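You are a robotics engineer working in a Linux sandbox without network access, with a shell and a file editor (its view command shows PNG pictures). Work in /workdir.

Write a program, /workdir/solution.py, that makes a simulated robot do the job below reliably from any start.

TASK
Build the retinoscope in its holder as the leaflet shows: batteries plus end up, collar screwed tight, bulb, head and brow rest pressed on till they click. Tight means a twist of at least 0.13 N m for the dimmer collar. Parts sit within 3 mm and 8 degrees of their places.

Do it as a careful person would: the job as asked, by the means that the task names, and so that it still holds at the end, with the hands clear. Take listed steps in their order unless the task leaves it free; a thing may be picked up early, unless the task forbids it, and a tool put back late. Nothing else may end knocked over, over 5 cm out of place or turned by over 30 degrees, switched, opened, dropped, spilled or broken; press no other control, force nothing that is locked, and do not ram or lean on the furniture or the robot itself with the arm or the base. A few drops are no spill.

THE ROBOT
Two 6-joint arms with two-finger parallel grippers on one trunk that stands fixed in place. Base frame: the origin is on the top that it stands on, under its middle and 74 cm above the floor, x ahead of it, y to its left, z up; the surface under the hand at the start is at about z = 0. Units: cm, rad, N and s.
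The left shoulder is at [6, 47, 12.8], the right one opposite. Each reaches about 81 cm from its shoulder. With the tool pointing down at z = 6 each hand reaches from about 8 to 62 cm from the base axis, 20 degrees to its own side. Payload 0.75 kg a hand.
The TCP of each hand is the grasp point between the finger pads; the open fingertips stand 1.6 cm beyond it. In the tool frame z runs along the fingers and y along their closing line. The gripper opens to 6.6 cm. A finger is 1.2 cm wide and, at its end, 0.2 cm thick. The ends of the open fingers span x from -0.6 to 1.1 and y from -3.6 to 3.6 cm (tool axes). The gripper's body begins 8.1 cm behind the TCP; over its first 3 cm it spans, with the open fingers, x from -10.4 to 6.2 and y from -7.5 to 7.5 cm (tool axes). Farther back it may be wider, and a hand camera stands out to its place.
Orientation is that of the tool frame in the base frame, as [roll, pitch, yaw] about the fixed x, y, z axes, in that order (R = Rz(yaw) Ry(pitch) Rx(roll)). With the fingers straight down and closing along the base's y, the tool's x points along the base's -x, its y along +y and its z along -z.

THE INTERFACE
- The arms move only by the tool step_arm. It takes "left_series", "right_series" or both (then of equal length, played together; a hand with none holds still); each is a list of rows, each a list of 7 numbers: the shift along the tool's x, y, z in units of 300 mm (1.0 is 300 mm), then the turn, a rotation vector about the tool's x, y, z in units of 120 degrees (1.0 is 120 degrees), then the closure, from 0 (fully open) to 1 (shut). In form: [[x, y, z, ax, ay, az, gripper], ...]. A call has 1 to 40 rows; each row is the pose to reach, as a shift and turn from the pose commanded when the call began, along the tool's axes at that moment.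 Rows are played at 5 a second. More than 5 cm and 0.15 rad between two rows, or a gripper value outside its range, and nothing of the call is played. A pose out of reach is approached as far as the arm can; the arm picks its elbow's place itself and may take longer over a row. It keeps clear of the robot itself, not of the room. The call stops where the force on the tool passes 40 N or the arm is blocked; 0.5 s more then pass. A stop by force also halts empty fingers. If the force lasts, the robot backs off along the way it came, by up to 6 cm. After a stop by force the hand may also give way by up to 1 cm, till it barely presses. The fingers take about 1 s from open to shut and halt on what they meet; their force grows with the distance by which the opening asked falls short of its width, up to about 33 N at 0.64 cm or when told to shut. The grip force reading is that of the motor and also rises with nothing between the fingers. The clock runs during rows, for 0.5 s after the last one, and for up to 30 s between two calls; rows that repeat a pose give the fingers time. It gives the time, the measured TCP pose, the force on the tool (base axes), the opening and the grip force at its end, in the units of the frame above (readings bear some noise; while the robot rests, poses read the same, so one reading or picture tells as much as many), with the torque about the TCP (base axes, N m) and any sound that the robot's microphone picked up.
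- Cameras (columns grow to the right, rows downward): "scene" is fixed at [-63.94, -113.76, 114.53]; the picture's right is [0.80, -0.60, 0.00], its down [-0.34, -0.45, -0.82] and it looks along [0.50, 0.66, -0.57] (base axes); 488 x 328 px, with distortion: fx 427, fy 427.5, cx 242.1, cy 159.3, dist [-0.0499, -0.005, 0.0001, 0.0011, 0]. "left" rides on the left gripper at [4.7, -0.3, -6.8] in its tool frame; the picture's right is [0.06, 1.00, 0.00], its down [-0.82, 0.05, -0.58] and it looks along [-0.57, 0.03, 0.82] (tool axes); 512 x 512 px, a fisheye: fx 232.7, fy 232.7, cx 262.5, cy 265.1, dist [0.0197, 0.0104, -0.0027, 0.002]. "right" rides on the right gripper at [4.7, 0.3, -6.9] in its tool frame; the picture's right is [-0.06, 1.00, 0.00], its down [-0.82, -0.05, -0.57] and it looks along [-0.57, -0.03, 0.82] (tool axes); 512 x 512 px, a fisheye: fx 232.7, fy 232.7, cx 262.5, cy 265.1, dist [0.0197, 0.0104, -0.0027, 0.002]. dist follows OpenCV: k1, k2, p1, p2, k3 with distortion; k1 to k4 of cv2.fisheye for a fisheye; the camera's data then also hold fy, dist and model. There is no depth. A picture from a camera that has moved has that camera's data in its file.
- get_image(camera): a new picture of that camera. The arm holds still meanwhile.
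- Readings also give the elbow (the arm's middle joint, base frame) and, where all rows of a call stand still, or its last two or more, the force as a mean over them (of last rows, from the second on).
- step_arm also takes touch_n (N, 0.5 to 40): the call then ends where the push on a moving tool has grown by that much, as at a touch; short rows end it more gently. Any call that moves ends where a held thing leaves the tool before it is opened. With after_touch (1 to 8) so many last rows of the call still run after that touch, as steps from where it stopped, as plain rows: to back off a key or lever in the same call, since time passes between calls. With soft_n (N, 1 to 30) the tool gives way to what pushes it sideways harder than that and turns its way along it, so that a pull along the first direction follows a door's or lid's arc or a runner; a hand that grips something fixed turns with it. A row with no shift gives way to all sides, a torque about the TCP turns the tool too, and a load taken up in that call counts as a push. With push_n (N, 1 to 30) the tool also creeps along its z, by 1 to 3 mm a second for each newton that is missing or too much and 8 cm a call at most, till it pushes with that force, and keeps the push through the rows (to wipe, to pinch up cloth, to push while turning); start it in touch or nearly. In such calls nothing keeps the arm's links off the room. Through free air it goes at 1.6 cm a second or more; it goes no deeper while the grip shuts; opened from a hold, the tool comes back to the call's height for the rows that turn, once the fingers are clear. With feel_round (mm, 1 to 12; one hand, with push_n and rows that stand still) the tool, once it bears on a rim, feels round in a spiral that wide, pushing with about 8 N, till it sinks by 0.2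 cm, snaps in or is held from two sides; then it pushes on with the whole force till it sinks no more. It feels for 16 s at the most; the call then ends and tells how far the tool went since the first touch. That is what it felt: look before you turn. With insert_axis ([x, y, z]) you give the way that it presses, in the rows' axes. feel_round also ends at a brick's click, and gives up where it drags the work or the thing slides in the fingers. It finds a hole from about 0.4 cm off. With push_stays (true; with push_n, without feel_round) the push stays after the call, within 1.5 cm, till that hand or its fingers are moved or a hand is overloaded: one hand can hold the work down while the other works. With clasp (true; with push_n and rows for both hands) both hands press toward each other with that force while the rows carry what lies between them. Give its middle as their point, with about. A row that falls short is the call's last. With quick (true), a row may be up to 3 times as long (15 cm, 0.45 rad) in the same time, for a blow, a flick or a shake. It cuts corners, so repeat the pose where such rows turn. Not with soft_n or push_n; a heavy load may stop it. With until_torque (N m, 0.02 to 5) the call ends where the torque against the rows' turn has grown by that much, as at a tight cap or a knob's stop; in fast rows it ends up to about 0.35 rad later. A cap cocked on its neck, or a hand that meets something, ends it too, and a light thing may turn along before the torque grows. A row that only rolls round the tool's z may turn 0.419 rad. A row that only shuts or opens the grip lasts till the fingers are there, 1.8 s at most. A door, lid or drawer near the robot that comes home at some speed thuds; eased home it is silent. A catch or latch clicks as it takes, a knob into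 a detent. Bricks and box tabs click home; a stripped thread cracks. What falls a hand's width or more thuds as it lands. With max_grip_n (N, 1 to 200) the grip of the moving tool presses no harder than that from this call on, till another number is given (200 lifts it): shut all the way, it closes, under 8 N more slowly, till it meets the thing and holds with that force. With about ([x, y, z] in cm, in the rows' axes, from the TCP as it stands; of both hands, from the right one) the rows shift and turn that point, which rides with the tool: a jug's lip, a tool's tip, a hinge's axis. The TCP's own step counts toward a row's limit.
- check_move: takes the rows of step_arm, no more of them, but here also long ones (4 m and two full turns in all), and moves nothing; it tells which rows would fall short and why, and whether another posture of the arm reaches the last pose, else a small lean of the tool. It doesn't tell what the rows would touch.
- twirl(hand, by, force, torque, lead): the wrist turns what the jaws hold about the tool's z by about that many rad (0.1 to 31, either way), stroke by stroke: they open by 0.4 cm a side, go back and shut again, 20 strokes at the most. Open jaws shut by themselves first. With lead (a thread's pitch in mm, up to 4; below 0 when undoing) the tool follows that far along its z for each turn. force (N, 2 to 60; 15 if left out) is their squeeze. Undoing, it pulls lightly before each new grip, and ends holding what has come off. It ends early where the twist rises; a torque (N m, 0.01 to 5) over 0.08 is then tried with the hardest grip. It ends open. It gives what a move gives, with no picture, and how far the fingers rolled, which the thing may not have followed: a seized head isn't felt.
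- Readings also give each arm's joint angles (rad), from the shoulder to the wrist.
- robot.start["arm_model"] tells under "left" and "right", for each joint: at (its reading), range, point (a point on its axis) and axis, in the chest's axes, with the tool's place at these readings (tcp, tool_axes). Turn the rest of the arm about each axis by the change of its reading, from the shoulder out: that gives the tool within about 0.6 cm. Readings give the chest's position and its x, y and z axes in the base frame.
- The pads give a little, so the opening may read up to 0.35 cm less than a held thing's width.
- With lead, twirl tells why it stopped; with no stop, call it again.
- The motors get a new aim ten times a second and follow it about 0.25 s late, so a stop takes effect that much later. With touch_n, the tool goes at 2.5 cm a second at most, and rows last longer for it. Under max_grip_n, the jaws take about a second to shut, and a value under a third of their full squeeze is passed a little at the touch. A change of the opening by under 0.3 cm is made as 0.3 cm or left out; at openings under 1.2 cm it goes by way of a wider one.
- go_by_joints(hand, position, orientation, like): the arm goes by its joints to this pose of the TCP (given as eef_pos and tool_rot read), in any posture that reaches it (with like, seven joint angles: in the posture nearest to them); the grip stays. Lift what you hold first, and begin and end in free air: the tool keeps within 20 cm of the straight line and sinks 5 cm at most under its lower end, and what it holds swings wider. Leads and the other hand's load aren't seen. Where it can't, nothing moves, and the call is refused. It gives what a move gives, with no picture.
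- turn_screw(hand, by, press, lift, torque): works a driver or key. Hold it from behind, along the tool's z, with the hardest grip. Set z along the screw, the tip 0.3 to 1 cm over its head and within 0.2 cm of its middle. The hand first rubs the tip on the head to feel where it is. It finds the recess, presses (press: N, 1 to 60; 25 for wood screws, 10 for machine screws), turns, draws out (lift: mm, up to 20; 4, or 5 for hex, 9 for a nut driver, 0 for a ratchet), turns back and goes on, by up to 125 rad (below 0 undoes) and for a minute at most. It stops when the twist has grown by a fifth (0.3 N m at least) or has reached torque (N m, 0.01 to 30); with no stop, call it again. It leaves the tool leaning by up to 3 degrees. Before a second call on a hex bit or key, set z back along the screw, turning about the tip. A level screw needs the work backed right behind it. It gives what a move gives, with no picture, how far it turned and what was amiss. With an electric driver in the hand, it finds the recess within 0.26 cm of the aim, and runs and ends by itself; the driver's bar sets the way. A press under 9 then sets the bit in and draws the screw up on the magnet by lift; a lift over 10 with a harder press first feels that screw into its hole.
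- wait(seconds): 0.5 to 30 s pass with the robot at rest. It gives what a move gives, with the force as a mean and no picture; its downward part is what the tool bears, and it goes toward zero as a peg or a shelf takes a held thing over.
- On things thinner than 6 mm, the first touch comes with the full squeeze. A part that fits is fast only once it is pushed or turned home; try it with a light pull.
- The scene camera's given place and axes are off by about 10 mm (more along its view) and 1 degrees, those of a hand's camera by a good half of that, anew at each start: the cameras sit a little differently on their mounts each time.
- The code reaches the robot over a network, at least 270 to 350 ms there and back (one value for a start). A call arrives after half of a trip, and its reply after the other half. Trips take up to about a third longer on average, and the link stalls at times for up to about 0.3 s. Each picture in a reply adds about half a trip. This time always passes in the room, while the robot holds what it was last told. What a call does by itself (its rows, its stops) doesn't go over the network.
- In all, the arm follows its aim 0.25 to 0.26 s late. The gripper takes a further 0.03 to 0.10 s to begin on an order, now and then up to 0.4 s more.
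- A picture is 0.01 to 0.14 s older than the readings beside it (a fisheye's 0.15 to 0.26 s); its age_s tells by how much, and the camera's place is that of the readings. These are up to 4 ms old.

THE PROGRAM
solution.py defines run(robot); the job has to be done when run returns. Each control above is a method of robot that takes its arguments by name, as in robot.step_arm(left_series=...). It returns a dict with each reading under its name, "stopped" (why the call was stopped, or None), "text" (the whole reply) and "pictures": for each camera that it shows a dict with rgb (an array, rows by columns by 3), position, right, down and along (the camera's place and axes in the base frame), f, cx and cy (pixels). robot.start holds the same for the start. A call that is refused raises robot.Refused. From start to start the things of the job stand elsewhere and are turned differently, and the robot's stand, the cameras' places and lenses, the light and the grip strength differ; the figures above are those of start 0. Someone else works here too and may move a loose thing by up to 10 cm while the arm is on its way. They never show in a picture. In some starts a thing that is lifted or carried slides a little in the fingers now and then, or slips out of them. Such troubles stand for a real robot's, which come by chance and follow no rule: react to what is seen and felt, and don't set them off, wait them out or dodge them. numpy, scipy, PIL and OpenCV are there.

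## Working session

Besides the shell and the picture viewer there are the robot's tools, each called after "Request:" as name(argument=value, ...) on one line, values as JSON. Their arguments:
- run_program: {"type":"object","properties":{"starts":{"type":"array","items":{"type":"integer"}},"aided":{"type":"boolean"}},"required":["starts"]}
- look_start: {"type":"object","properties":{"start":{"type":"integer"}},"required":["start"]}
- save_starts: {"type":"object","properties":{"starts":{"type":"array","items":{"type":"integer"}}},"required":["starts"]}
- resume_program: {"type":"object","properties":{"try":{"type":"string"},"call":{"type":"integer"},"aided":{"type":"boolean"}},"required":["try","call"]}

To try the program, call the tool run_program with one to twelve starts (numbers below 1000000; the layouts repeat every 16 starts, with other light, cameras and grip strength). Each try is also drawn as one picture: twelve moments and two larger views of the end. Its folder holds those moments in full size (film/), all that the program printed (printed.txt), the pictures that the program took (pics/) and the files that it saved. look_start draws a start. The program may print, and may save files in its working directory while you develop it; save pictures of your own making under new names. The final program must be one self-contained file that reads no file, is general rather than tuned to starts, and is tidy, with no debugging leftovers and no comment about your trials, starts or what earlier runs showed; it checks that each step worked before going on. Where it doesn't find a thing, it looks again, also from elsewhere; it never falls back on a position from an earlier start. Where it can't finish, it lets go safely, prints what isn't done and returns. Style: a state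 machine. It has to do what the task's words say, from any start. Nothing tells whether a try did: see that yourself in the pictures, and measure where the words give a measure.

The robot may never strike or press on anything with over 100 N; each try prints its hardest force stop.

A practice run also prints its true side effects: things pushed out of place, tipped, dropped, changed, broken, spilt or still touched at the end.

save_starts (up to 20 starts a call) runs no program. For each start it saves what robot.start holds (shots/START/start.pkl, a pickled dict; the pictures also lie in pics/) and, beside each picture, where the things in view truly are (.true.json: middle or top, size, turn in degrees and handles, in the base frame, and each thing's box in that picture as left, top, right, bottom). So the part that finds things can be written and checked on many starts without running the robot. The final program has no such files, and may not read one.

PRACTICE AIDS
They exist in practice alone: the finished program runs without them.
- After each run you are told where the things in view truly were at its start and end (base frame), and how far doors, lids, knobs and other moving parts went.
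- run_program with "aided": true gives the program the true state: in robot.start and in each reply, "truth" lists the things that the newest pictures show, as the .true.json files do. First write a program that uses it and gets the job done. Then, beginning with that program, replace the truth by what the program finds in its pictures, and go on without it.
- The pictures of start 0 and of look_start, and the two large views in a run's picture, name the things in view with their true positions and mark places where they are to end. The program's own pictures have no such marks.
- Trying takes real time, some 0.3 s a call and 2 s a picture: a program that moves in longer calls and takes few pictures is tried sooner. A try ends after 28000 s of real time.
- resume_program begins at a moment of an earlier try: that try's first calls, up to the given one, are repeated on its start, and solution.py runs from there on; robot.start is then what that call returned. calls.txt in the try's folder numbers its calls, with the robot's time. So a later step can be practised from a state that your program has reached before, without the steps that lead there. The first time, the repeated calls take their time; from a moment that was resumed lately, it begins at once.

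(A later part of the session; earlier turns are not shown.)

```bash
cd /workdir; cat src/f_cell.py exp/lab2.py exp/e14.py
```

```text
# ---------------------------------------------------------------- the workplace

PARKS = {'left': pose([26, 30, 24], tool_axes(-45)), 'right': pose([27, -36, 24], tool_axes(30))}
COARSE_FINGER = np.vstack([s.skin(1.2) for s in FINGERS[1]])
DRIFT = np.diag(np.r_[[0] * 9, [0.0015] * 3, [0.04] * 3, [0] * 7] ** 2)


class Trouble(Exception):
    """A step did not work."""


class Cell:
    """The two hands, the things that are known to be around, and moves that keep clear of them."""

    def __init__(self, robot):
        self.robot = robot
        self.hands = [Hand(robot, 'left'), Hand(robot, 'right')]
        self.fixtures = [Body('mast', pose()), Body('leaflet', pose())]
        self.board = self.holder = None
        self.loose, self.stack = [], []

    @property
    def marks(self):
        return [b for b in (self.board, self.holder) if b]

    @property
    def scene(self):
        return self.fixtures + self.marks + self.loose + self.stack

    def without(self, part):
        return [b for b in self.scene if b is not part]

    def other(self, hand):
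        return self.hands[hand is self.hands[0]]

    def rooms(self, hand, path):
        """How far the hand, its load and its arm stay from everything else along a path."""
        tools = np.array([hand.true(hand.chain(q)[2], q) for q in path])
        points = [finger_points([hand.width], COARSE_FINGER)[0], BULK_SKIN]
        points += [carry(hand.hold, hand.load.corners[::3])] if hand.load else []
        arms, others = np.array([arm_points(hand, q) for q in path]), self.without(hand.load)
        far = self.other(hand)
        far = np.vstack([arm_points(far, far.q), carry(far.T, np.vstack([BULK_CORNERS, np.zeros(3)]))])
        near = np.concatenate([arms, spread(tools, np.vstack([BULK_CORNERS, np.zeros(3)]))], 1)
        apart = np.linalg.norm(near[:, :, None] - far, axis=-1).min((1, 2)) - 6
        own = np.linalg.norm(spread(tools, PALM[2].corners)[:, :, None] - arms[:, None, 9:], axis=-1).min((1, 2))
        return tools, np.min([room_for(spread(tools, np.vstack(points)), others), apart, 3 * (own - 3.3),
                              room_for(arms[:, 3:], others, 7) - 3.5], axis=0)

    def route(self, hand, q):
        """A path of joint angles to q that keeps clear of things."""
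        rng = np.random.default_rng(0)
        lifts = sorted(((a, b) for a in (0, 0.12, 0.3, 0.55) for b in (0, 0.12, 0.3, 0.55)), key=sum)
        raise_arm = np.array([0, -1, 0, 0, 0.6, 0])
        detours = [[end + lift * raise_arm for end, lift in ((hand.q, a), (q, b)) if lift] for a, b in lifts]
        for _ in range(40):
            middle = (hand.q + q) / 2 + 0.4 * raise_arm + rng.normal(0, [0.35, 0.15, 0.25, 0.4, 0.3, 0.7])
            detours.append([hand.q + 0.15 * raise_arm, middle, q + 0.15 * raise_arm])
        best = (-np.inf, None)
        for vias in detours:
            vias = [np.clip(v, np.maximum(hand.limits[:, 0] + 0.1, [-9, -9, 0.5, -9, 0.3, -9]), hand.limits[:, 1] - 0.1)
                    for v in vias]
            stops = [hand.q] + vias + [q]
            path = [p for a, b in zip(stops, stops[1:]) for p in hand.sweep(a, b)]
            tools, rooms = self.rooms(hand, [hand.q] + path)
            wanted = np.min([rooms[k] - 0.3 + 0.25 * np.linalg.norm(tools[:, :3, 3] - tools[k, :3, 3], axis=1)
                             for k in (0, -1)] + [np.full(len(rooms), 2.5)], axis=0)
            if (rooms >= wanted).all():
                return path
            best = max(best, (np.where(rooms < wanted, rooms, 9).min(), path), key=lambda b: b[0])
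        if best[0] < 1.0:
            raise Trouble(f'no free way for the {hand.name} hand')
        return best[1]

    def travel(self, hand, T):
        far = self.other(hand)
        if gap(far.T, PARKS[far.name])[0] > 3 and gap(T, PARKS[hand.name])[0] > 3:
            self.travel(far, PARKS[far.name])
        if hand.follow(self.route(hand, hand.joints(T)))['stopped'] or gap(hand.T, T)[0] > 1.5:
            raise Trouble(f'the {hand.name} hand did not get to its place')

    def shoot(self, hand):
        view = hand.view(hand.picture())
        far = self.other(hand)
        view.blockers += [Body('palm', far.T, PALM + [LENS_BLOCK])] + [Body('palm', f.T, f.solids) for f in fingers_at(far.T, far.width)]
        return view

    def look(self, hand, bodies=(), beliefs=(), reaches=(8, 4, 2)):
        """Take a picture, and correct the arm's errors, its load's place and the beliefs about the bodies by it."""
        view, load = self.shoot(hand), [hand.load] * bool(hand.load)
        beliefs = list(beliefs) + [self.find_load(view)] * bool(load) if load else list(beliefs)
        arm = Belief(hand.doubt + DRIFT).link([view] + view.blockers[:2] + load, hand.T[:3, 3], view.basis)
        slid = loose([self.board], (0.04, 0.04, 1e-3), (0.01, 0.01, 0.2))
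        groups = fit([view], load + list(bodies) + self.marks, self.scene, [arm, slid] + beliefs, reaches)
        held = hand.load.T if load else None
        hand.flaws, hand.doubt = hand.flaws + arm.moved, arm.doubt
        hand.update()
        if load:
            hand.hold = inv(hand.T) @ held
            hand.update()
        return groups

    def find_load(self, view):
        """Put the held part where the view shows it, should it have slid or turned between the pads."""
        hand = view.hand
        part, R, pads = hand.load, hand.T[:3, :3], carry(hand.T, [0.33, 0, 0.8])
        before, scene = part.T, self.scene

        def pinched(shift, tilt):
            spread = np.diag(np.r_[shift, 0.03, shift, np.radians([0.4, tilt, 0.5])] ** 2)
            return Belief(spread).link([part], pads, np.kron(np.eye(2), R))

        def settled(T, shift, tilt):
            part.T = T
            found, share = support(fit([view], [part], scene, [pinched(shift, tilt)], (6, 3, 2)))
            return found * share, share, part.T

        first = settled(before, 0.15, 3)
        if first[1] < 0.42:
            along = part.axis * np.sign(-part.axis[2])
            slides = [d * way for way in (along, -EZ) for d in (0.3, 0.6, 0.9, 1.3, 1.7, 2.2)] + [0 * EZ, -0.35 * along, -0.7 * along]
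            tries = []
            for T in [turned(shifted(before, d), about(R[:, 1], a), pads) for d in slides for a in (0, -7, 7, -15, 15, -25, 25, -38, 38)]:
                part.T = T
                tries.append((promise(view, part, scene, 5), T))
            best = max((settled(T, 0.25, 5) for _, T in sorted(tries, key=lambda t: -t[0])[:4]), key=lambda t: t[0])
            if best[0] > 1.3 * first[0]:
                part.T = best[2]
                return pinched(0.3, 5)
        part.T = before
        return pinched(0.12, 2.5)

import pickle, time
np.set_printoptions(linewidth=200, suppress=True, precision=2)
NAMES={'handle':'pe handle','battery':'battery','sleeve':'sleeve','collar':'collar','bulb':'bulb','head':'head','brow rest':'brow'}
def said(r):
    t=r['text'].split('truth')[0]
    t=' | '.join(l for l in t.split('\n') if l and not l.startswith(('left_','right_','chest','clock','left joints','right joints','stops so')))
    return t.replace('; the commanded pose is now the measured one','').replace(' tool went since the first touch',' went').replace('stopped in row','stop')
class Spy:
    """robot wrapper that keeps truth and pictures"""
    def __init__(s,robot): s.r=robot; s.start=robot.start; s.Refused=robot.Refused; s.truth={}; s.pics=[]; s.tell(robot.start); s.clock=0
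    def tell(s,r):
        T=r.get('truth') or []
        for n in {o['name'] for o in T}: s.truth[n]=[o for o in T if o['name']==n]
    def __getattr__(s,n):
        def f(**k):
            r=getattr(s.r,n)(**k); s.tell(r); s.clock=r.get('clock',s.clock)
            if n=='get_image': s.last=r.get('truth')
            elif said(r): print('      ~%.0f'%s.clock,n,{a:b for a,b in k.items() if not a.endswith('series') and a!='insert_axis'},said(r))
            return r
        return f
    def tr(s,k): return ([v for n,v in s.truth.items() if NAMES.get(k,k) in n]+[[]])[0]
    def show(s,k): return ' '.join('%s|%d,%d'%(str(o['centre']).replace(' ',''),o['yaw'],o['tilt']) for o in s.tr(k))
def logged(Base):
  class Logged(Base):
    tag=''
    def shoot(s,h):
        orig=h.picture; got=[]
        h.picture=lambda: got.append(orig()) or got[0]
        v=super().shoot(h); del h.picture
        v.rec=dict(got[0],tag=s.tag,hand=h.name,tool=h.reading.copy(),q=h.q.copy(),width=h.width,truth=s.robot.last,force=h.force,mount=h.mount,T=v.T.copy(),scene=[(b.kind,b.T.copy()) for b in s.scene],clock=s.robot.clock)
        v.rec['before']=(v.rec['T'],v.rec['scene']); s.robot.pics.append(v.rec); s.view=v
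        return v
    def look(s,h,bodies=(),*a,**k):
        shown=[h.load]*bool(h.load)+list(bodies); before=[b.T.copy() for b in shown]; t0=h.T
        G=super().look(h,bodies,*a,**k); v=s.view; bodies=shown
        v.rec['T']=v.T.copy(); v.rec['scene']=[(b.kind,b.T.copy()) for b in s.scene]
        print('  #%d look %s %s t%.0f arm %.2f/%.1f marks'%(len(s.robot.pics)-1,s.tag,h.name[0],s.robot.clock,*gap(t0,h.T)),np.array([support([g for g in G if g.body is b])[1] for b in s.marks]))
        for b,T in list(zip(bodies,before))[:2]:
            print('     %s d'%b.kind,b.centre-carry(T,b.middle),'%.1f'%gap(T,b.T)[1],'sup %d %.2f'%support([g for g in G if g.body is b]),'at',b.centre,'y%d t%.1f'%(heading_of(b.T[:3,0]),angle(b.axis,EZ)),'T',s.robot.show(b.kind))
        return G
    def save(s): pickle.dump(s.robot.pics,open('pics.pkl','wb'))
    def seed(s):
        """survey seeded by the cached true layout"""
        LAY=pickle.load(open('/workdir/tmp/layouts.pkl','rb')); c=np.array(s.robot.tr('holder')[0]['centre'][:2])
        n=min(LAY,key=lambda n:np.linalg.norm(LAY[n][1][1][:2,3]-c)); B=[Body(k,T) for k,T in LAY[n]]
        s.board,s.holder,s.loose=B[0],B[1],B[2:]; V=[]; s.tag='survey'
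        for h,shots in zip(s.hands,((([22,4,0],-50,10,28),([18,2,0],-110,15,29),([18,-3,0],-80,25,33)),(([17,-12,0],45,0,28),([17,0,0],85,15,31),([14,-14,0],120,0,28),([14,-16,0],75,-10,27)))):
            W=[]
            for i,(target,heading,lean,dist) in enumerate(shots):
                Rm=tool_axes(heading,lean); s.travel(h,pose(np.array(target)-dist*Rm@unit([-0.45,0,0.89])-Rm@h.mount[:3,3],Rm))
                if i==1: h.grip(3.0)
                W.append(s.shoot(h))
                if i==1: h.grip(OPEN)
            h.mount=find_mount([v.rec for v in W],[v.rec['width'] for v in W],h.nominal); V+=W
        for v in V: v.T=v.tool@v.hand.mount; v.blockers=v.blockers[:2]
        B=[Belief(h.doubt) for h in s.hands]
        for v in V: B[s.hands.index(v.hand)].link([v]+v.blockers,v.tool[:3,3],v.basis)
        G=fit(V,s.marks,s.scene,B+[loose([v]+v.blockers,0.04,0.1) for v in V]+[loose([b],(0.04,0.04,1e-3),(1e-2,1e-2,0.5)) for b in s.marks],(28,20,12,8,4,3,2))
        for h,b in zip(s.hands,B): h.flaws+=b.moved; h.doubt=b.doubt; h.update()
        for v in V: v.rec['T']=v.T.copy()
        print('survey',n,np.array([support([g for g in G if g.view is v])[1] for v in V]))
  return Logged
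def text(l):
    P=l.start@l.grasp; Q=l.goal@l.grasp; f=lambda T:'%d/%d'%(heading_of(cross(T[:3,1],EZ)),np.degrees(np.arctan2(-T[2,0],-T[2,2])))
    return '%s %s->%s c%.1f w%.1f tcp %s %s'%(l.hand.name[0],f(P),f(Q),l.cost,l.width,l.grasp[:3,3],'final' if l.final else 'stage %s tilt %d'%(l.goal[:2,3],angle(l.goal[:3,2],EZ)))
HOME={'handle':(1.2,2.2),'battery':(9.8,2.2),'collar':(11.3,0.7),'bulb':(13.0,1.0),'sleeve':(12.4,1.6),'head':(14.0,1.5),'brow rest':(20.2,0.6)}
class Exp(logged(Cell)):
    def rep(s,h,goal,tag=''):
        b=h.load; print('  ',tag,'off',b.T[:3,3]-goal[:3,3],'rot',np.degrees(turn_vector(b.T[:3,:3]@goal[:3,:3].T)),'F',h.force,'M',h.torque,'w',h.width)
    def pick(s,leg,b):
        h=leg.hand; s.tag='pre '+b.kind
        s.travel(h,b.T@leg.grasp@pose([0,0,-HOVER])); h.grip(leg.width+PLAY)
        s.look(h,[b],[loose([b],(0.3,0.3,0.02),(0.5,0.5,4))])
        T=b.T@leg.grasp; h.approach(T@pose([0,0,-0.8]),-T[:3,2],[0,0,1.0],0.12); h.glide(T); print('   grasp miss',h.T[:3,3]-T[:3,3],'%.1f'%gap(h.T,T)[1],'F',h.force)
        h.grip(0,200,5); w=h.width
        h.load,h.hold=b,inv(h.T)@b.T; h.hold[1,3]-=carry(h.hold,b.middle)[1]
        h.move(shifted(h.T,[0,0,1.5]),step=0.6); h.move(shifted(h.T,[0,0,2.5])); print('   width',w,h.width,'of',leg.width)
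    def sway(s): return loose(s.stack,(0.02,0.02,0.01),(0.6,0.6,1),s.stack[0].T[:3,3])
    def aimed(s,b,goal):
        if s.stack:
            hd=s.stack[0]; goal=pose(hd.T[:3,3]+hd.axis*(goal[2,3]-1.2),goal[:3,:3])
        return goal if b.kind in FOLDS else pose(goal[:3,3],swing(b.axis,EZ)@b.T[:3,:3])
    def push(s,h,n=3,**kw):
        return h.call([[0]*6+[h.closure]]*n,insert_axis=(-h.T[2,:3]).tolist(),**kw)
    def check(s,h,b,tag,doubt=0.15):
        s.tag=tag+' '+b.kind; return s.look(h,[b]*(h.load is None)+s.stack[::-1],[loose([b],doubt,2.5)]*(h.load is None)+([s.sway()] if s.stack else []))
    def insert(s,leg,b,entry):
        h=leg.hand; s.travel(h,shifted(leg.goal,[0,0,entry+2.5])@inv(h.hold))
        for attempt in range(3):
            s.check(h,b,'above'); goal=s.aimed(b,leg.goal)
            T=shifted(goal,[0,0,entry+0.45])@inv(h.hold); h.approach(T,EZ,h.hold[:3,3]); s.rep(h,goal,'over')
            h.glide(shifted(goal,[0,0,entry-0.45])@inv(h.hold),0.15); s.rep(h,goal,'down')
            s.push(h,push_n=6,feel_round=4); s.rep(h,goal,'felt'); s.check(h,b,'in')
            if b.T[2,3]<goal[2,3]+max(entry-1.0,entry*0.45): return goal
            h.move(shifted(h.T,[0,0,2.5]),step=0.7)
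        raise Trouble('not in')
    def release(s,leg):
        h=leg.hand; h.load=None; h.grip(leg.width+PLAY,200,3); h.move(shifted(h.T,[0,0,1.5]),step=0.7); h.move(shifted(h.T,[0,0,3.5]))
    def set_down(s,leg,b):
        h=leg.hand; s.travel(h,shifted(leg.goal,[0,0,3])@inv(h.hold)); s.tag='over table'; s.look(h)
        h.approach(shifted(leg.goal,[0,0,0.5])@inv(h.hold),EZ,h.hold[:3,3],0.3); h.glide(shifted(leg.goal,[0,0,-0.15])@inv(h.hold),step=0.15); s.rep(h,leg.goal,'down')
        s.release(leg); b.T=leg.goal; s.tag='put'; s.look(h,[b],[loose([b],(0.4,0.4,0.02),(0.5,0.5,6))])
    def vertical(s,point):
        C=[(h.strain(pose(point,tool_axes(a)))+0.3*abs(h.solve(pose(point,tool_axes(a)))[5]),i,a) for i,h in enumerate(s.hands) for a in range(0,360,15)]
        c,i,a=min(C); return s.hands[i],tool_axes(a)
    def tighten(s,b):
        h,R=s.vertical(b.T[:3,3]+[0,0,1.2]); s.travel(h,pose(b.T[:3,3]+[0,0,7],R)); h.grip(5.6); s.tag='pre twirl'
        s.look(h,s.stack[::-1],[s.sway(),loose([b],0.05,1)])
        T=pose(b.T[:3,3]+[0,0,1.2],R); h.approach(T,EZ,[0,0,0],0.1); h.grip(0,20,5); print('   shut',h.width,h.T[:3,3],h.force,'q',h.q)
        for k in range(3):
            r=s.robot.twirl(hand=h.name,by=12,force=15,torque=0.18,lead=1.5); h.note(r); print('   twirled',h.width,h.T[:3,3],h.force,h.torque,'q',h.q)
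            s.shoot(h); print('    ',s.robot.show('collar'),s.robot.show('handle'),s.robot.show('holder'))
            if r['stopped']: break
        h.closure=0.1; h.move(shifted(h.T,[0,0,6])); s.tag='tight'; s.look(h,s.stack[::-1],[s.sway(),loose([b],(0.02,0.02,0.3),0.2)])
    def job(s):
        s.seed()
        for kind in ('handle','battery','battery','collar','bulb','sleeve','head','brow rest'):
            b=[b for b in s.loose if b.kind==kind][0]; z,entry=HOME[kind]
            while True:
                goal=s.holder.T@pose([0,0,z]); leg=plan(s.hands,b,twins(kind,goal),entry,s.without(b)); print('==',kind,text(leg))
                s.pick(leg,b)
                if leg.final: break
                s.set_down(leg,b)
            goal=s.insert(leg,b,entry); h=leg.hand
            if kind in('bulb','head','brow rest'):
                for f in (12,18,24,30):
                    r=s.push(h,10,push_n=f); s.rep(h,goal,'push %d'%f)
                    if 'click' in r['text'].split('truth')[0]: break
                s.check(h,b,'pressed'); h.move(shifted(h.T,[0,0,0.1]))
            s.release(leg)
            if kind=='battery': b.T=pose(goal[:3,3]*[1,1,0]+[0,0,1.7+5*sum(p.kind==kind for p in s.stack)]); s.shoot(h); print('   ',s.robot.show(kind)); s.loose.remove(b); s.stack.append(b); continue
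            b.T=goal; s.check(h,b,'left',(0.1,0.1,0.2) if kind!='handle' else (0.02,0.02,0.02)); s.loose.remove(b); s.stack.append(b)
            if kind=='collar': s.tighten(b)
def run(robot):
    s=Exp(Spy(robot))
    try: s.job()
    except Trouble as e: print('TROUBLE',e)
    finally:
        s.save(); print(' '*3000)
```

```bash
cd /workdir; grep -n '' runs/019_start3/printed.txt | sed -n '/collar/,$p' | cut -c1-260 | sed -n '1,75p'
```

```text
49:== collar r 0/0->-175/0 c0.5 w1.7 tcp [0.   0.33 3.22] final
50:  #19 look pre collar r t287 arm 0.06/0.3 marks [0.58 0.49]
51:     collar d [ 0.01 -0.03 -0.  ] 0.4 sup 43 0.54 at [ 18.48 -19.1    2.3 ] y-89 t0.0 T [18.5,-19.1,2.3]|-90,0
52:   grasp miss [-0.03 -0.03 -0.01] 0.3 F [0.81 0.32 3.92]
53:   width 1.67 1.67 of 1.7
54:  #20 look above collar r t312 arm 0.16/0.1 marks [0.54 0.52]
55:     collar d [ 0.02 -0.14 -0.03] 0.2 sup 26 0.39 at [15.28  1.36 15.72] y94 t0.1 T [15.3,1.4,15.7]|95,0
56:     battery d [ 0.01 -0.   -0.  ] 0.0 sup 0 0.00 at [15.29  1.23  9.2 ] y0 t0.0 T [15.2,1.4,4.2]|123,0 [15.2,1.4,9.2]|-39,0
57:   over off [-0.04 -0.05  0.71] rot [-0.56  0.15 -0.06] F [ 2.8 16.5  2. ] M [-0.21  0.03 -0.01] w 1.67
58:   down off [-0.02  0.05  0.67] rot [ 0.4  -0.07 -0.01] F [ 2.83 14.82  5.91] M [-0.28  0.02  0.03] w 1.67
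59:      ~347 step_arm {'push_n': 6, 'feel_round': 4} the right went: [0.33, 0.71, -0.6]
60:   felt off [0.34 0.83 0.03] rot [ 1.59 -0.22  0.85] F [-0.03 -0.47 10.03] M [-0.9   0.02  0.01] w 1.73
61:  #21 look in collar r t347 arm 0.15/0.1 marks [0.53 0.47]
62:     collar d [-0.04 -0.16 -0.06] 0.8 sup 23 0.36 at [15.72  1.77 12.76] y95 t1.5 T [15.8,1.8,13.0]|101,4
63:     battery d [ 0.01 -0.01 -0.  ] 0.1 sup 0 0.00 at [15.3   1.22  9.2 ] y0 t0.1 T [15.3,1.4,4.3]|123,4 [15.7,1.6,9.2]|-40,4
64:  #22 look left collar r t354 arm 0.18/0.3 marks [0.51 0.48]
65:     collar d [-0.3   0.11  0.01] 0.9 sup 30 0.43 at [15.13  1.24 12.8 ] y94 t0.9 T [15.1,1.3,12.9]|102,0
66:     battery d [ 0.   -0.01 -0.  ] 0.0 sup 0 0.00 at [15.3   1.21  9.2 ] y0 t0.2 T [15.2,1.3,4.2]|123,0 [15.1,1.2,9.2]|-42,0
67:  #23 look pre twirl l t367 arm 0.07/0.2 marks [0.56 0.49]
68:     collar d [ 0.08 -0.04 -0.03] 0.6 sup 45 0.49 at [15.22  1.2  12.77] y94 t1.3 T [15.1,1.3,12.9]|102,0
69:     battery d [ 0.05 -0.03 -0.  ] 0.4 sup 0 0.00 at [15.35  1.18  9.2 ] y0 t0.6 T [15.2,1.3,4.2]|123,0 [15.1,1.2,9.2]|-42,0
70:   shut 3.69 [15.26  1.36 12.3 ] [-1.08  4.36  1.72] q [-1.35  0.41  1.36 -0.03  1.42 -0.1 ]
71:      ~443 twirl {'hand': 'left', 'by': 12, 'force': 15, 'torque': 0.18, 'lead': 1.5} fingers rolled: 8.587 | strokes: 8
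72:   twirled 5.62 [15.23  1.38 12.49] [ 1.03 -2.51  1.23] [0.25 0.17 0.01] q [-1.35  0.41  1.34 -0.02  1.44  3.05]
73:     [15.2,1.3,12.8]|-18,0 [15.2,1.3,6.6]|136,0 [15.2,1.3,1.7]|-160,0
74:      ~472 twirl {'hand': 'left', 'by': 12, 'force': 15, 'torque': 0.18, 'lead': 1.5} fingers rolled: 0.052 | strokes: 3 | stopped: the arm has no room for the strokes
75:   twirled 3.72 [15.21  1.42 12.49] [ 1.7 -4.8  1.3] [-0.07 -0.16 -0.02] q [-1.36  0.41  1.34 -0.02  1.45  2.57]
76:     [15.2,1.2,12.8]|-17,1 [15.2,1.3,6.6]|137,1 [15.2,1.3,1.7]|-160,0
77:  #26 look tight l t474 arm 0.07/0.3 marks [0.58 0.46]
78:     collar d [-0.02  0.21 -0.17] 1.0 sup 42 0.45 at [15.19  1.41 12.61] y94 t0.3 T [15.2,1.3,12.8]|-18,0
79:     battery d [-0.02  0.15  0.  ] 1.0 sup 0 0.00 at [15.33  1.33  9.2 ] y0 t0.8 T [15.2,1.3,4.2]|120,0 [15.1,1.3,9.2]|-46,0
80:== bulb r 136/-1->119/0 c0.7 w1.2 tcp [0.   1.28 1.27] stage [27.2  -1.61] tilt 89
81:  #27 look pre bulb r t491 arm 0.18/0.2 marks [0.59 0.65]
82:     bulb d [-0.02 -0.02 -0.  ] 0.3 sup 13 0.44 at [ 10.59 -15.71   1.42] y47 t88.9 T [10.6,-15.7,1.4]|-134,90
83:   grasp miss [0.02 0.08 0.06] 0.3 F [0.78 1.14 4.09]
84:   width 1.06 1.06 of 1.16
85:  #28 look over table r t511 arm 0.11/0.1 marks [0.38 0.  ]
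86:     bulb d [-0.14  0.11 -0.44] 6.4 sup 14 0.52 at [27.7  -2.81  2.99] y30 t96.7 T [27.7,-2.8,3.4]|-160,92
87:   down off [-0.11  0.06 -0.19] rot [0.08 0.29 0.05] F [0.16 1.2  3.46] M [-0.05 -0.08  0.05] w 1.06
88:  #29 look put r t527 arm 0.12/0.0 marks [0.48 0.4 ]
89:     bulb d [-0.09 -0.23 -0.  ] 1.0 sup 13 0.40 at [27.91 -3.23  0.58] y30 t90.0 T [27.9,-3.1,0.6]|-152,90
90:== bulb r -59/-29->34/59 c3.9 w1.2 tcp [0.   1.05 2.89] final
91:  #30 look pre bulb r t536 arm 0.10/0.3 marks [0.42 0.42]
92:     bulb d [ 0.1  -0.02 -0.  ] 0.5 sup 15 0.49 at [28.   -3.25  0.58] y30 t90.0 T [27.9,-3.1,0.6]|-152,90
93:   grasp miss [-0.12 -0.17 -0.13] 0.5 F [-5.44 -7.76  3.42]
94:   width 1.03 1.04 of 1.16
95:  #31 look above bulb r t567 arm 0.15/0.2 marks [0.   0.58]
96:     bulb d [-0.05 -0.08 -0.18] 0.4 sup 14 0.39 at [15.27  1.13 17.88] y124 t0.6 T [15.4,1.1,17.9]|31,1
97:     collar d [ 0.07 -0.   -0.  ] 0.3 sup 33 0.33 at [15.26  1.41 12.61] y94 t0.5 T [15.2,1.3,12.8]|-18,0
98:   over off [ 0.08 -0.01  1.34] rot [-0.07 -0.14  0.14] F [-1.7 -0.4  2.8] M [-0.07 -0.19 -0.18] w 1.06
99:   down off [0.16 0.2  1.33] rot [ 0.42 -0.85  0.43] F [-1.1  -1.05  9.09] M [-0.11 -0.11 -0.3 ] w 1.06
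100:      ~612 step_arm {'push_n': 6, 'feel_round': 4} the right went: [-0.03, -0.2, -0.07]
101:   felt off [0.14 0.02 1.28] rot [ 0.64 -1.1  -0.21] F [-0.08  0.22  9.3 ] M [ 0.14 -0.08  0.26] w 1.06
102:  #32 look in bulb r t612 arm 0.14/0.2 marks [0.   0.59]
103:     bulb d [-0.02 -0.05 -0.07] 0.8 sup 13 0.37 at [15.71  1.21 15.8 ] y124 t2.0 T [15.8,1.2,15.8]|29,2
104:     collar d [ 0.04 -0.04  0.  ] 0.3 sup 35 0.34 at [15.3   1.37 12.61] y94 t0.8 T [15.2,1.3,12.8]|-14,0
105:  #33 look above bulb r t615 arm 0.15/0.1 marks [0.   0.61]
106:     bulb d [-0.08 -0.06 -0.06] 0.7 sup 16 0.45 at [15.45  1.2  18.01] y124 t2.1 T [15.5,1.1,18.0]|30,3
107:     collar d [-0.03 -0.01  0.  ] 0.1 sup 33 0.33 at [15.27  1.37 12.61] y94 t0.7 T [15.2,1.3,12.8]|-14,0
108:   over off [0.04 0.03 1.33] rot [ 0.08 -0.05 -0.2 ] F [-1.3  1.2  5. ] M [-0.14 -0.01 -0.25] w 1.06
109:   down off [0.13 0.11 1.29] rot [ 0.43 -0.58 -0.02] F [-0.7  -0.81  8.9 ] M [-0.08 -0.12 -0.15] w 1.06
110:      ~652 step_arm {'push_n': 6, 'feel_round': 4} the right went: [0.17, 0.01, -0.02]
111:   felt off [0.34 0.12 1.27] rot [ 0.65 -0.92 -0.05] F [-0.01  0.14  9.28] M [-0.04 -0.2  -0.26] w 1.06
112:  #34 look in bulb r t652 arm 0.20/0.2 marks [0.   0.58]
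113:     bulb d [-0.13 -0.08 -0.08] 0.8 sup 14 0.38 at [15.82  1.24 15.79] y124 t1.9 T [15.8,1.2,15.9]|29,3
114:     collar d [ 0.23  0.06 -0.  ] 1.2 sup 34 0.34 at [15.5   1.43 12.61] y94 t1.6 T [15.4,1.4,12.8]|-14,1
115:  #35 look above bulb r t655 arm 0.09/0.2 marks [0.   0.59]
116:     bulb d [-0.03 -0.07 -0.05] 0.3 sup 16 0.44 at [15.75  0.98 18.08] y123 t1.5 T [15.7,0.9,18.1]|28,4
117:     collar d [-0.2  -0.05  0.  ] 1.0 sup 34 0.34 at [15.3   1.38 12.61] y94 t0.8 T [15.2,1.3,12.8]|-14,0
118:   over off [ 0.   -0.02  1.4 ] rot [-0.22  0.22  0.1 ] F [0.1 0.  3.2] M [0.05 0.23 0.14] w 1.06
119:   down off [0.19 0.16 1.28] rot [ 0.49 -0.63  0.13] F [-0.92  1.39  8.52] M [-0.06 -0.01 -0.11] w 1.06
120:      ~708 step_arm {'push_n': 6, 'feel_round': 4} the right went: [-0.05, -0.14, -0.03]
121:   felt off [0.16 0.04 1.28] rot [ 0.81 -1.3   0.23] F [-0.19  0.7   9.32] M [ 0.09 -0.16  0.26] w 1.06
122:  #36 look in bulb r t708 arm 0.18/0.2 marks [0.   0.63]
123:     bulb d [-0.08 -0.12 -0.09] 0.6 sup 14 0.42 at [15.71  1.13 15.78] y123 t2.1 T [15.7,1.1,15.9]|28,3
```

```bash
cd /workdir; grep -n '' runs/019_start4/printed.txt | sed -n '/== collar/,$p' | grep -v 'battery d' | cut -c1-220 | sed -n '1,90p'; ls runs/019_start4 runs/019_start4/film
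```

```text
49:== collar r 29/9->76/9 c0.9 w1.7 tcp [-0.1   0.17  3.6 ] final
50:  #19 look pre collar r t288 arm 0.10/0.2 marks [0.59 0.46]
51:     collar d [ 0.05  0.03 -0.  ] 0.2 sup 33 0.39 at [ 20.31 -14.66   2.29] y-90 t0.2 T [20.2,-14.7,2.3]|-90,0
52:   grasp miss [ 0.06 -0.1   0.01] 0.4 F [0.56 0.83 4.56]
53:   width 1.6 1.6 of 1.7
54:  #20 look above collar r t309 arm 0.05/0.2 marks [0.43 0.46]
55:     collar d [-0.01  0.03 -0.11] 0.8 sup 35 0.43 at [17.48  6.71 15.89] y-43 t0.8 T [17.5,6.5,16.0]|-38,0
57:   over off [-0.02  0.03  1.28] rot [ 0.33 -0.16 -0.09] F [ 5.5 23.9  3. ] M [-0.2   0.15  0.01] w 1.58
58:   down off [0.01 0.03 0.77] rot [ 0.3  -0.32 -0.14] F [ 3.62 14.92  3.46] M [-0.21  0.16  0.01] w 1.58
59:      ~329 step_arm {'push_n': 6, 'feel_round': 4} the right went: [-0.1, -0.21, -0.58] | stop 3 (right hand): it sank and bears again, or is held from two sides
60:   felt off [-0.13  0.11  0.02] rot [ 2.68 -0.7  -0.34] F [1.36 6.25 9.3 ] M [-0.29  0.   -0.02] w 1.58
61:  #21 look in collar r t329 arm 0.08/0.2 marks [0.   0.42]
62:     collar d [ 0.02 -0.06  0.05] 1.0 sup 35 0.44 at [17.51  6.54 12.85] y-44 t1.8 T [17.5,6.3,13.0]|-37,2
64:  #22 look left collar r t336 arm 0.12/0.2 marks [0.43 0.44]
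65:     collar d [0.02 0.23 0.04] 1.6 sup 35 0.39 at [17.65  6.79 12.83] y-43 t1.6 T [17.6,6.7,12.9]|-37,0
67:  #23 look pre twirl l t347 arm 0.13/0.3 marks [0.51 0.47]
68:     collar d [ 0.09 -0.15 -0.03] 1.1 sup 38 0.39 at [17.74  6.64 12.8 ] y-43 t1.4 T [17.6,6.7,12.9]|-37,0
70:   shut 3.64 [17.72  6.69 12.39] [-0.05 -0.2   4.17] q [-1.3   0.25  1.59  0.01  1.3   0.04]
71:      ~440 twirl {'hand': 'left', 'by': 12, 'force': 15, 'torque': 0.18, 'lead': 1.5} fingers rolled: 4.869 | strokes: 5
72:   twirled 6.6 [17.55  6.53 11.  ] [-0.48  3.24  1.15] [-0.18 -0.16 -0.02] q [-1.31  0.28  1.59  0.02  1.29  3.06]
73:     [17.7,6.6,12.9]|46,0 [17.7,6.6,6.6]|-168,0 [17.7,6.6,1.7]|-44,0
74:      ~507 twirl {'hand': 'left', 'by': 12, 'force': 15, 'torque': 0.18, 'lead': 1.5} fingers rolled: 3.84 | strokes: 6
75:   twirled 5.08 [17.45  6.33 10.9 ] [ 0.98 -2.99  0.43] [-0.05  0.09  0.06] q [-1.31  0.29  1.59  0.04  1.29  2.63]
76:     [17.6,6.6,12.8]|-148,0 [17.6,6.6,6.6]|-167,0 [17.7,6.6,1.7]|-44,0
77:      ~570 twirl {'hand': 'left', 'by': 12, 'force': 15, 'torque': 0.18, 'lead': 1.5} fingers rolled: 3.176 | strokes: 4
78:   twirled 6.58 [17.42  6.39  9.42] [ 0.6  -2.06  3.2 ] [ 0.08 -0.08 -0.04] q [-1.33  0.31  1.61  0.07  1.26  3.06]
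79:     [17.7,6.7,12.7]|34,0 [17.7,6.7,6.6]|-166,0 [17.7,6.6,1.7]|-44,0
80:      ~572 step_arm {} left hand out of reach, approached as far as the arm can: row 3 (row 3: joint 6 at its end (1 is at the shoulder); short by 0.8 cm and 0.017 rad)
81:  #27 look tight l t572 arm 0.09/0.2 marks [0.43 0.48]
82:     collar d [-0.1   0.11 -0.17] 0.8 sup 45 0.41 at [17.64  6.76 12.63] y-43 t1.1 T [17.7,6.7,12.7]|34,0
84:== bulb l 179/0->-103/0 c0.9 w1.2 tcp [-0.   -0.33  2.95] final
85:  #28 look pre bulb l t581 arm 0.20/0.2 marks [0.57 0.38]
86:     bulb d [ 0.02 -0.08 -0.  ] 0.0 sup 9 0.39 at [ 8.2  -8.72  2.5 ] y-90 t0.0 T [8.2,-8.7,2.5]|-90,0
87:   grasp miss [-0.01 -0.11  0.16] 0.5 F [ 0.44 -3.21  4.02]
88:   width 1.04 1.04 of 1.16
89:  #29 look above bulb l t628 arm 0.12/0.2 marks [0.33 0.5 ]
90:     bulb d [-0.05  0.05  0.01] 0.2 sup 8 0.33 at [17.54  6.84 18.18] y-14 t0.4 T [17.5,6.8,18.2]|-14,0
91:     collar d [ 0.06 -0.16  0.  ] 0.8 sup 36 0.46 at [17.7   6.6  12.63] y-43 t1.2 T [17.7,6.7,12.7]|34,0
92:   over off [ 0.01 -0.05  1.52] rot [-0.13 -0.16  0.17] F [ 0.8 -1.7  3.9] M [ 0.26 -0.04 -0.03] w 1.04
93:   down off [-0.05  0.06  0.49] rot [0.1  0.25 0.19] F [ 0.17 -1.54  3.99] M [ 0.12  0.01 -0.02] w 1.04
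94:      ~658 step_arm {'push_n': 6, 'feel_round': 4} the left went: [-0.42, 0.04, -0.01]
95:   felt off [-0.4  -0.08  0.3 ] rot [-0.6   0.03  0.48] F [ 0.41  0.12 11.18] M [0.17 0.09 0.01] w 1.04
96:  #30 look in bulb l t658 arm 0.10/0.2 marks [0.4  0.51]
97:     bulb d [ 0.03  0.16 -0.08] 6.6 sup 8 0.32 at [17.29  6.5  14.8 ] y-13 t6.0 T [17.2,6.4,14.9]|-13,2
98:     collar d [-0.36 -0.15 -0.  ] 1.9 sup 33 0.46 at [17.34  6.45 12.62] y-43 t1.0 T [17.2,6.5,12.8]|37,2
99:   push 12 off [-0.24  0.12  0.24] rot [ 5.01 -1.52  0.55] F [ 3.59 -7.67 15.85] M [0.27 0.06 0.07] w 1.04
100:      ~664 step_arm {'push_n': 18} heard: snap
101:   push 18 off [-0.2  -0.04  0.13] rot [ 4.25 -1.72  0.58] F [ 3.   -6.03 21.74] M [0.32 0.09 0.  ] w 1.04
102:   push 24 off [-0.13 -0.2  -0.27] rot [ 3.34 -2.01  0.64] F [ 3.17 -6.33 27.54] M [0.36 0.16 0.03] w 1.04
103:   push 30 off [-0.11 -0.26 -0.28] rot [ 3.02 -2.1   0.66] F [ 3.08 -6.4  35.3 ] M [0.54 0.2  0.04] w 1.04
104:  #31 look pressed bulb l t670 arm 0.14/0.2 marks [0.35 0.51]
105:     bulb d [-0.08  0.09  0.39] 1.3 sup 7 0.28 at [17.4   6.15 14.69] y-13 t4.9 T [17.3,6.1,14.8]|-13,3
106:     collar d [ 0.11 -0.26 -0.  ] 1.4 sup 33 0.46 at [17.45  6.19 12.62] y-43 t2.1 T [17.4,6.2,12.8]|37,3
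107:  #32 look left bulb l t680 arm 0.11/0.3 marks [0.47 0.53]
108:     bulb d [ 0.09  0.04 -0.03] 0.4 sup 3 0.14 at [17.74  6.44 14.56] y-14 t0.4 T [17.7,6.7,14.8]|-13,0
109:     collar d [0.26 0.39 0.  ] 2.3 sup 36 0.43 at [17.71  6.58 12.63] y-43 t1.2 T [17.7,6.7,12.7]|37,0
110:== sleeve l 135/0->-103/0 c0.1 w2.8 tcp [-0.23 -0.23  2.47] final
111:  #33 look pre sleeve l t689 arm 0.17/0.3 marks [0.56 0.6 ]
112:     sleeve d [ 0.01 -0.03 -0.  ] 1.9 sup 21 0.36 at [14.25 -8.73  2.3 ] y-87 t0.2 T [14.2,-8.7,2.3]|-90,0
113:   grasp miss [-0.02 -0.04  0.73] 0.4 F [ 0.2  -2.08  7.18]
114:   width 2.58 2.58 of 2.8
115:  #34 look above sleeve l t721 arm 0.14/0.2 marks [0.41 0.5 ]
116:     sleeve d [-0.05 -0.   -0.08] 0.1 sup 26 0.35 at [17.45  6.91 17.8 ] y30 t0.2 T [17.4,7.0,18.0]|30,1
117:     bulb d [ 0.01 -0.01 -0.  ] 0.1 sup 0 0.00 at [17.75  6.43 14.56] y-14 t0.4 T [17.7,6.7,14.8]|-13,0
118:   over off [-0.01  0.06  1.98] rot [-0.02 -0.09  0.03] F [ 1.6 -4.3  3.7] M [0.22 0.18 0.01] w 2.58
119:   down off [ 0.07 -0.16  1.68] rot [-0.64 -0.4   0.15] F [ 2.05 -6.81 14.19] M [0.36 0.08 0.06] w 2.58
120:      ~741 step_arm {'push_n': 6, 'feel_round': 4} the left went: [0.23, -0.47, -1.53] | stop 3 (left hand): it sank and bears again, or is held from two sides
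121:   felt off [ 0.29 -0.65  0.16] rot [-0.66 -0.22 -0.22] F [-0.13 -0.11 10.01] M [-0.18  0.06 -0.03] w 2.58
122:  #35 look in sleeve l t741 arm 0.18/0.0 marks [0.42 0.54]
123:     sleeve d [-0.06  0.18 -0.  ] 2.5 sup 24 0.33 at [17.9   5.93 14.04] y30 t1.9 T [17.9,5.9,14.2]|30,4
124:     bulb d [ 0.15 -0.56 -0.02] 2.4 sup 0 0.06 at [17.9   5.87 14.54] y-14 t2.4 T [17.9,5.9,14.9]|-13,3
125:  #36 look left sleeve l t748 arm 0.08/0.3 marks [0.51 0.52]
126:     sleeve d [ 0.03  0.17 -0.15] 2.2 sup 18 0.33 at [17.7   6.55 13.73] y30 t2.2 T [17.7,6.7,14.1]|45,0
127:     bulb d [-0.16  0.52  0.02] 2.3 sup 0 0.04 at [17.73  6.4  14.56] y-14 t0.3 T [17.7,6.7,14.8]|-13,0
128:== head r 90/18->46/19 c0.4 w3.0 tcp [0.   0.21 5.09] final
129:  #37 look pre head r t758 arm 0.18/0.2 marks [0.62 0.49]
130:     head d [-0.03 -0.47 -0.  ] 0.4 sup 6 0.07 at [ 13.52 -16.34   4.3 ] y0 t2.1 T [13.0,-13.7,2.4]|-149,98
131:   grasp miss [ 0.11 -0.04 -0.03] 0.2 F [0.91 0.89 4.8 ]
132:   width 0.0 0.0 of 3.0
133:  #38 look above head r t780 arm 0.04/0.2 marks [0.48 0.39]
134:     head d [0.17 0.19 0.29] 37.8 sup 3 0.06 at [18.01  6.94 21.67] y-44 t38.0 T [13.0,-13.7,2.4]|-149,98
135:     sleeve d [ 0.08  0.26 -0.  ] 1.2 sup 12 0.27 at [17.78  6.81 13.73] y30 t3.4 T [17.7,6.7,14.1]|45,0
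136:      ~797 step_arm {} right hand out of reach, approached as far as the arm can: row 1 (row 1: joint 5 at its end (1 is at the shoulder); short by 0.5 cm and 0.0 rad)
137:      ~804 step_arm {} right hand out of reach, approached as far as the arm can: row 1 (row 1: joint 5 at its end (1 is at the shoulder); short by 0.4 cm and 0.0 rad)
138:      ~810 step_arm {} right hand out of reach, approached as far as the arm can: row 1 (row 1: joint 5 at its end (1 is at the shoulder); short by 0.5 cm and 0.0 rad)
139:      ~817 step_arm {} right hand out of reach, approached as far as the arm can: row 1 (row 1: joint 5 at its end (1 is at the shoulder); short by 0.5 cm and 0.0 rad)
140:      ~821 step_arm {} right hand out of reach, approached as far as the arm can: row 1 (row 1: joint 5 at its end (1 is at the shoulder); short by 0.5 cm and 0.0 rad)
141:      ~827 step_arm {} right hand out of reach, approached as far as the arm can: row 1 (row 1: joint 5 at its end (1 is at the shoulder); short by 0.5 cm and 0.0 rad)
142:      ~834 step_arm {} right hand out of reach, approached as far as the arm can: row 1 (row 1: joint 5 at its end (1 is at the shoulder); short by 0.6 cm and 0.0 rad)
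143:      ~846 step_arm {} right hand out of reach, approached as far as the arm can: row 1 (row 1: joint 5 at its end (1 is at the shoulder); short by 0.5 cm and 0.0 rad)
runs/019_start4:
calls.txt
film
film.png
pics
pics.pkl
printed.txt
solution.py

runs/019_start4/film:
00_0s.png
01_27s.png
02_56s.png
03_90s.png
04_121s.png
05_154s.png
06_211s.png
07_275s.png
08_347s.png
09_602s.png
10_744s.png
11_884s.png
```

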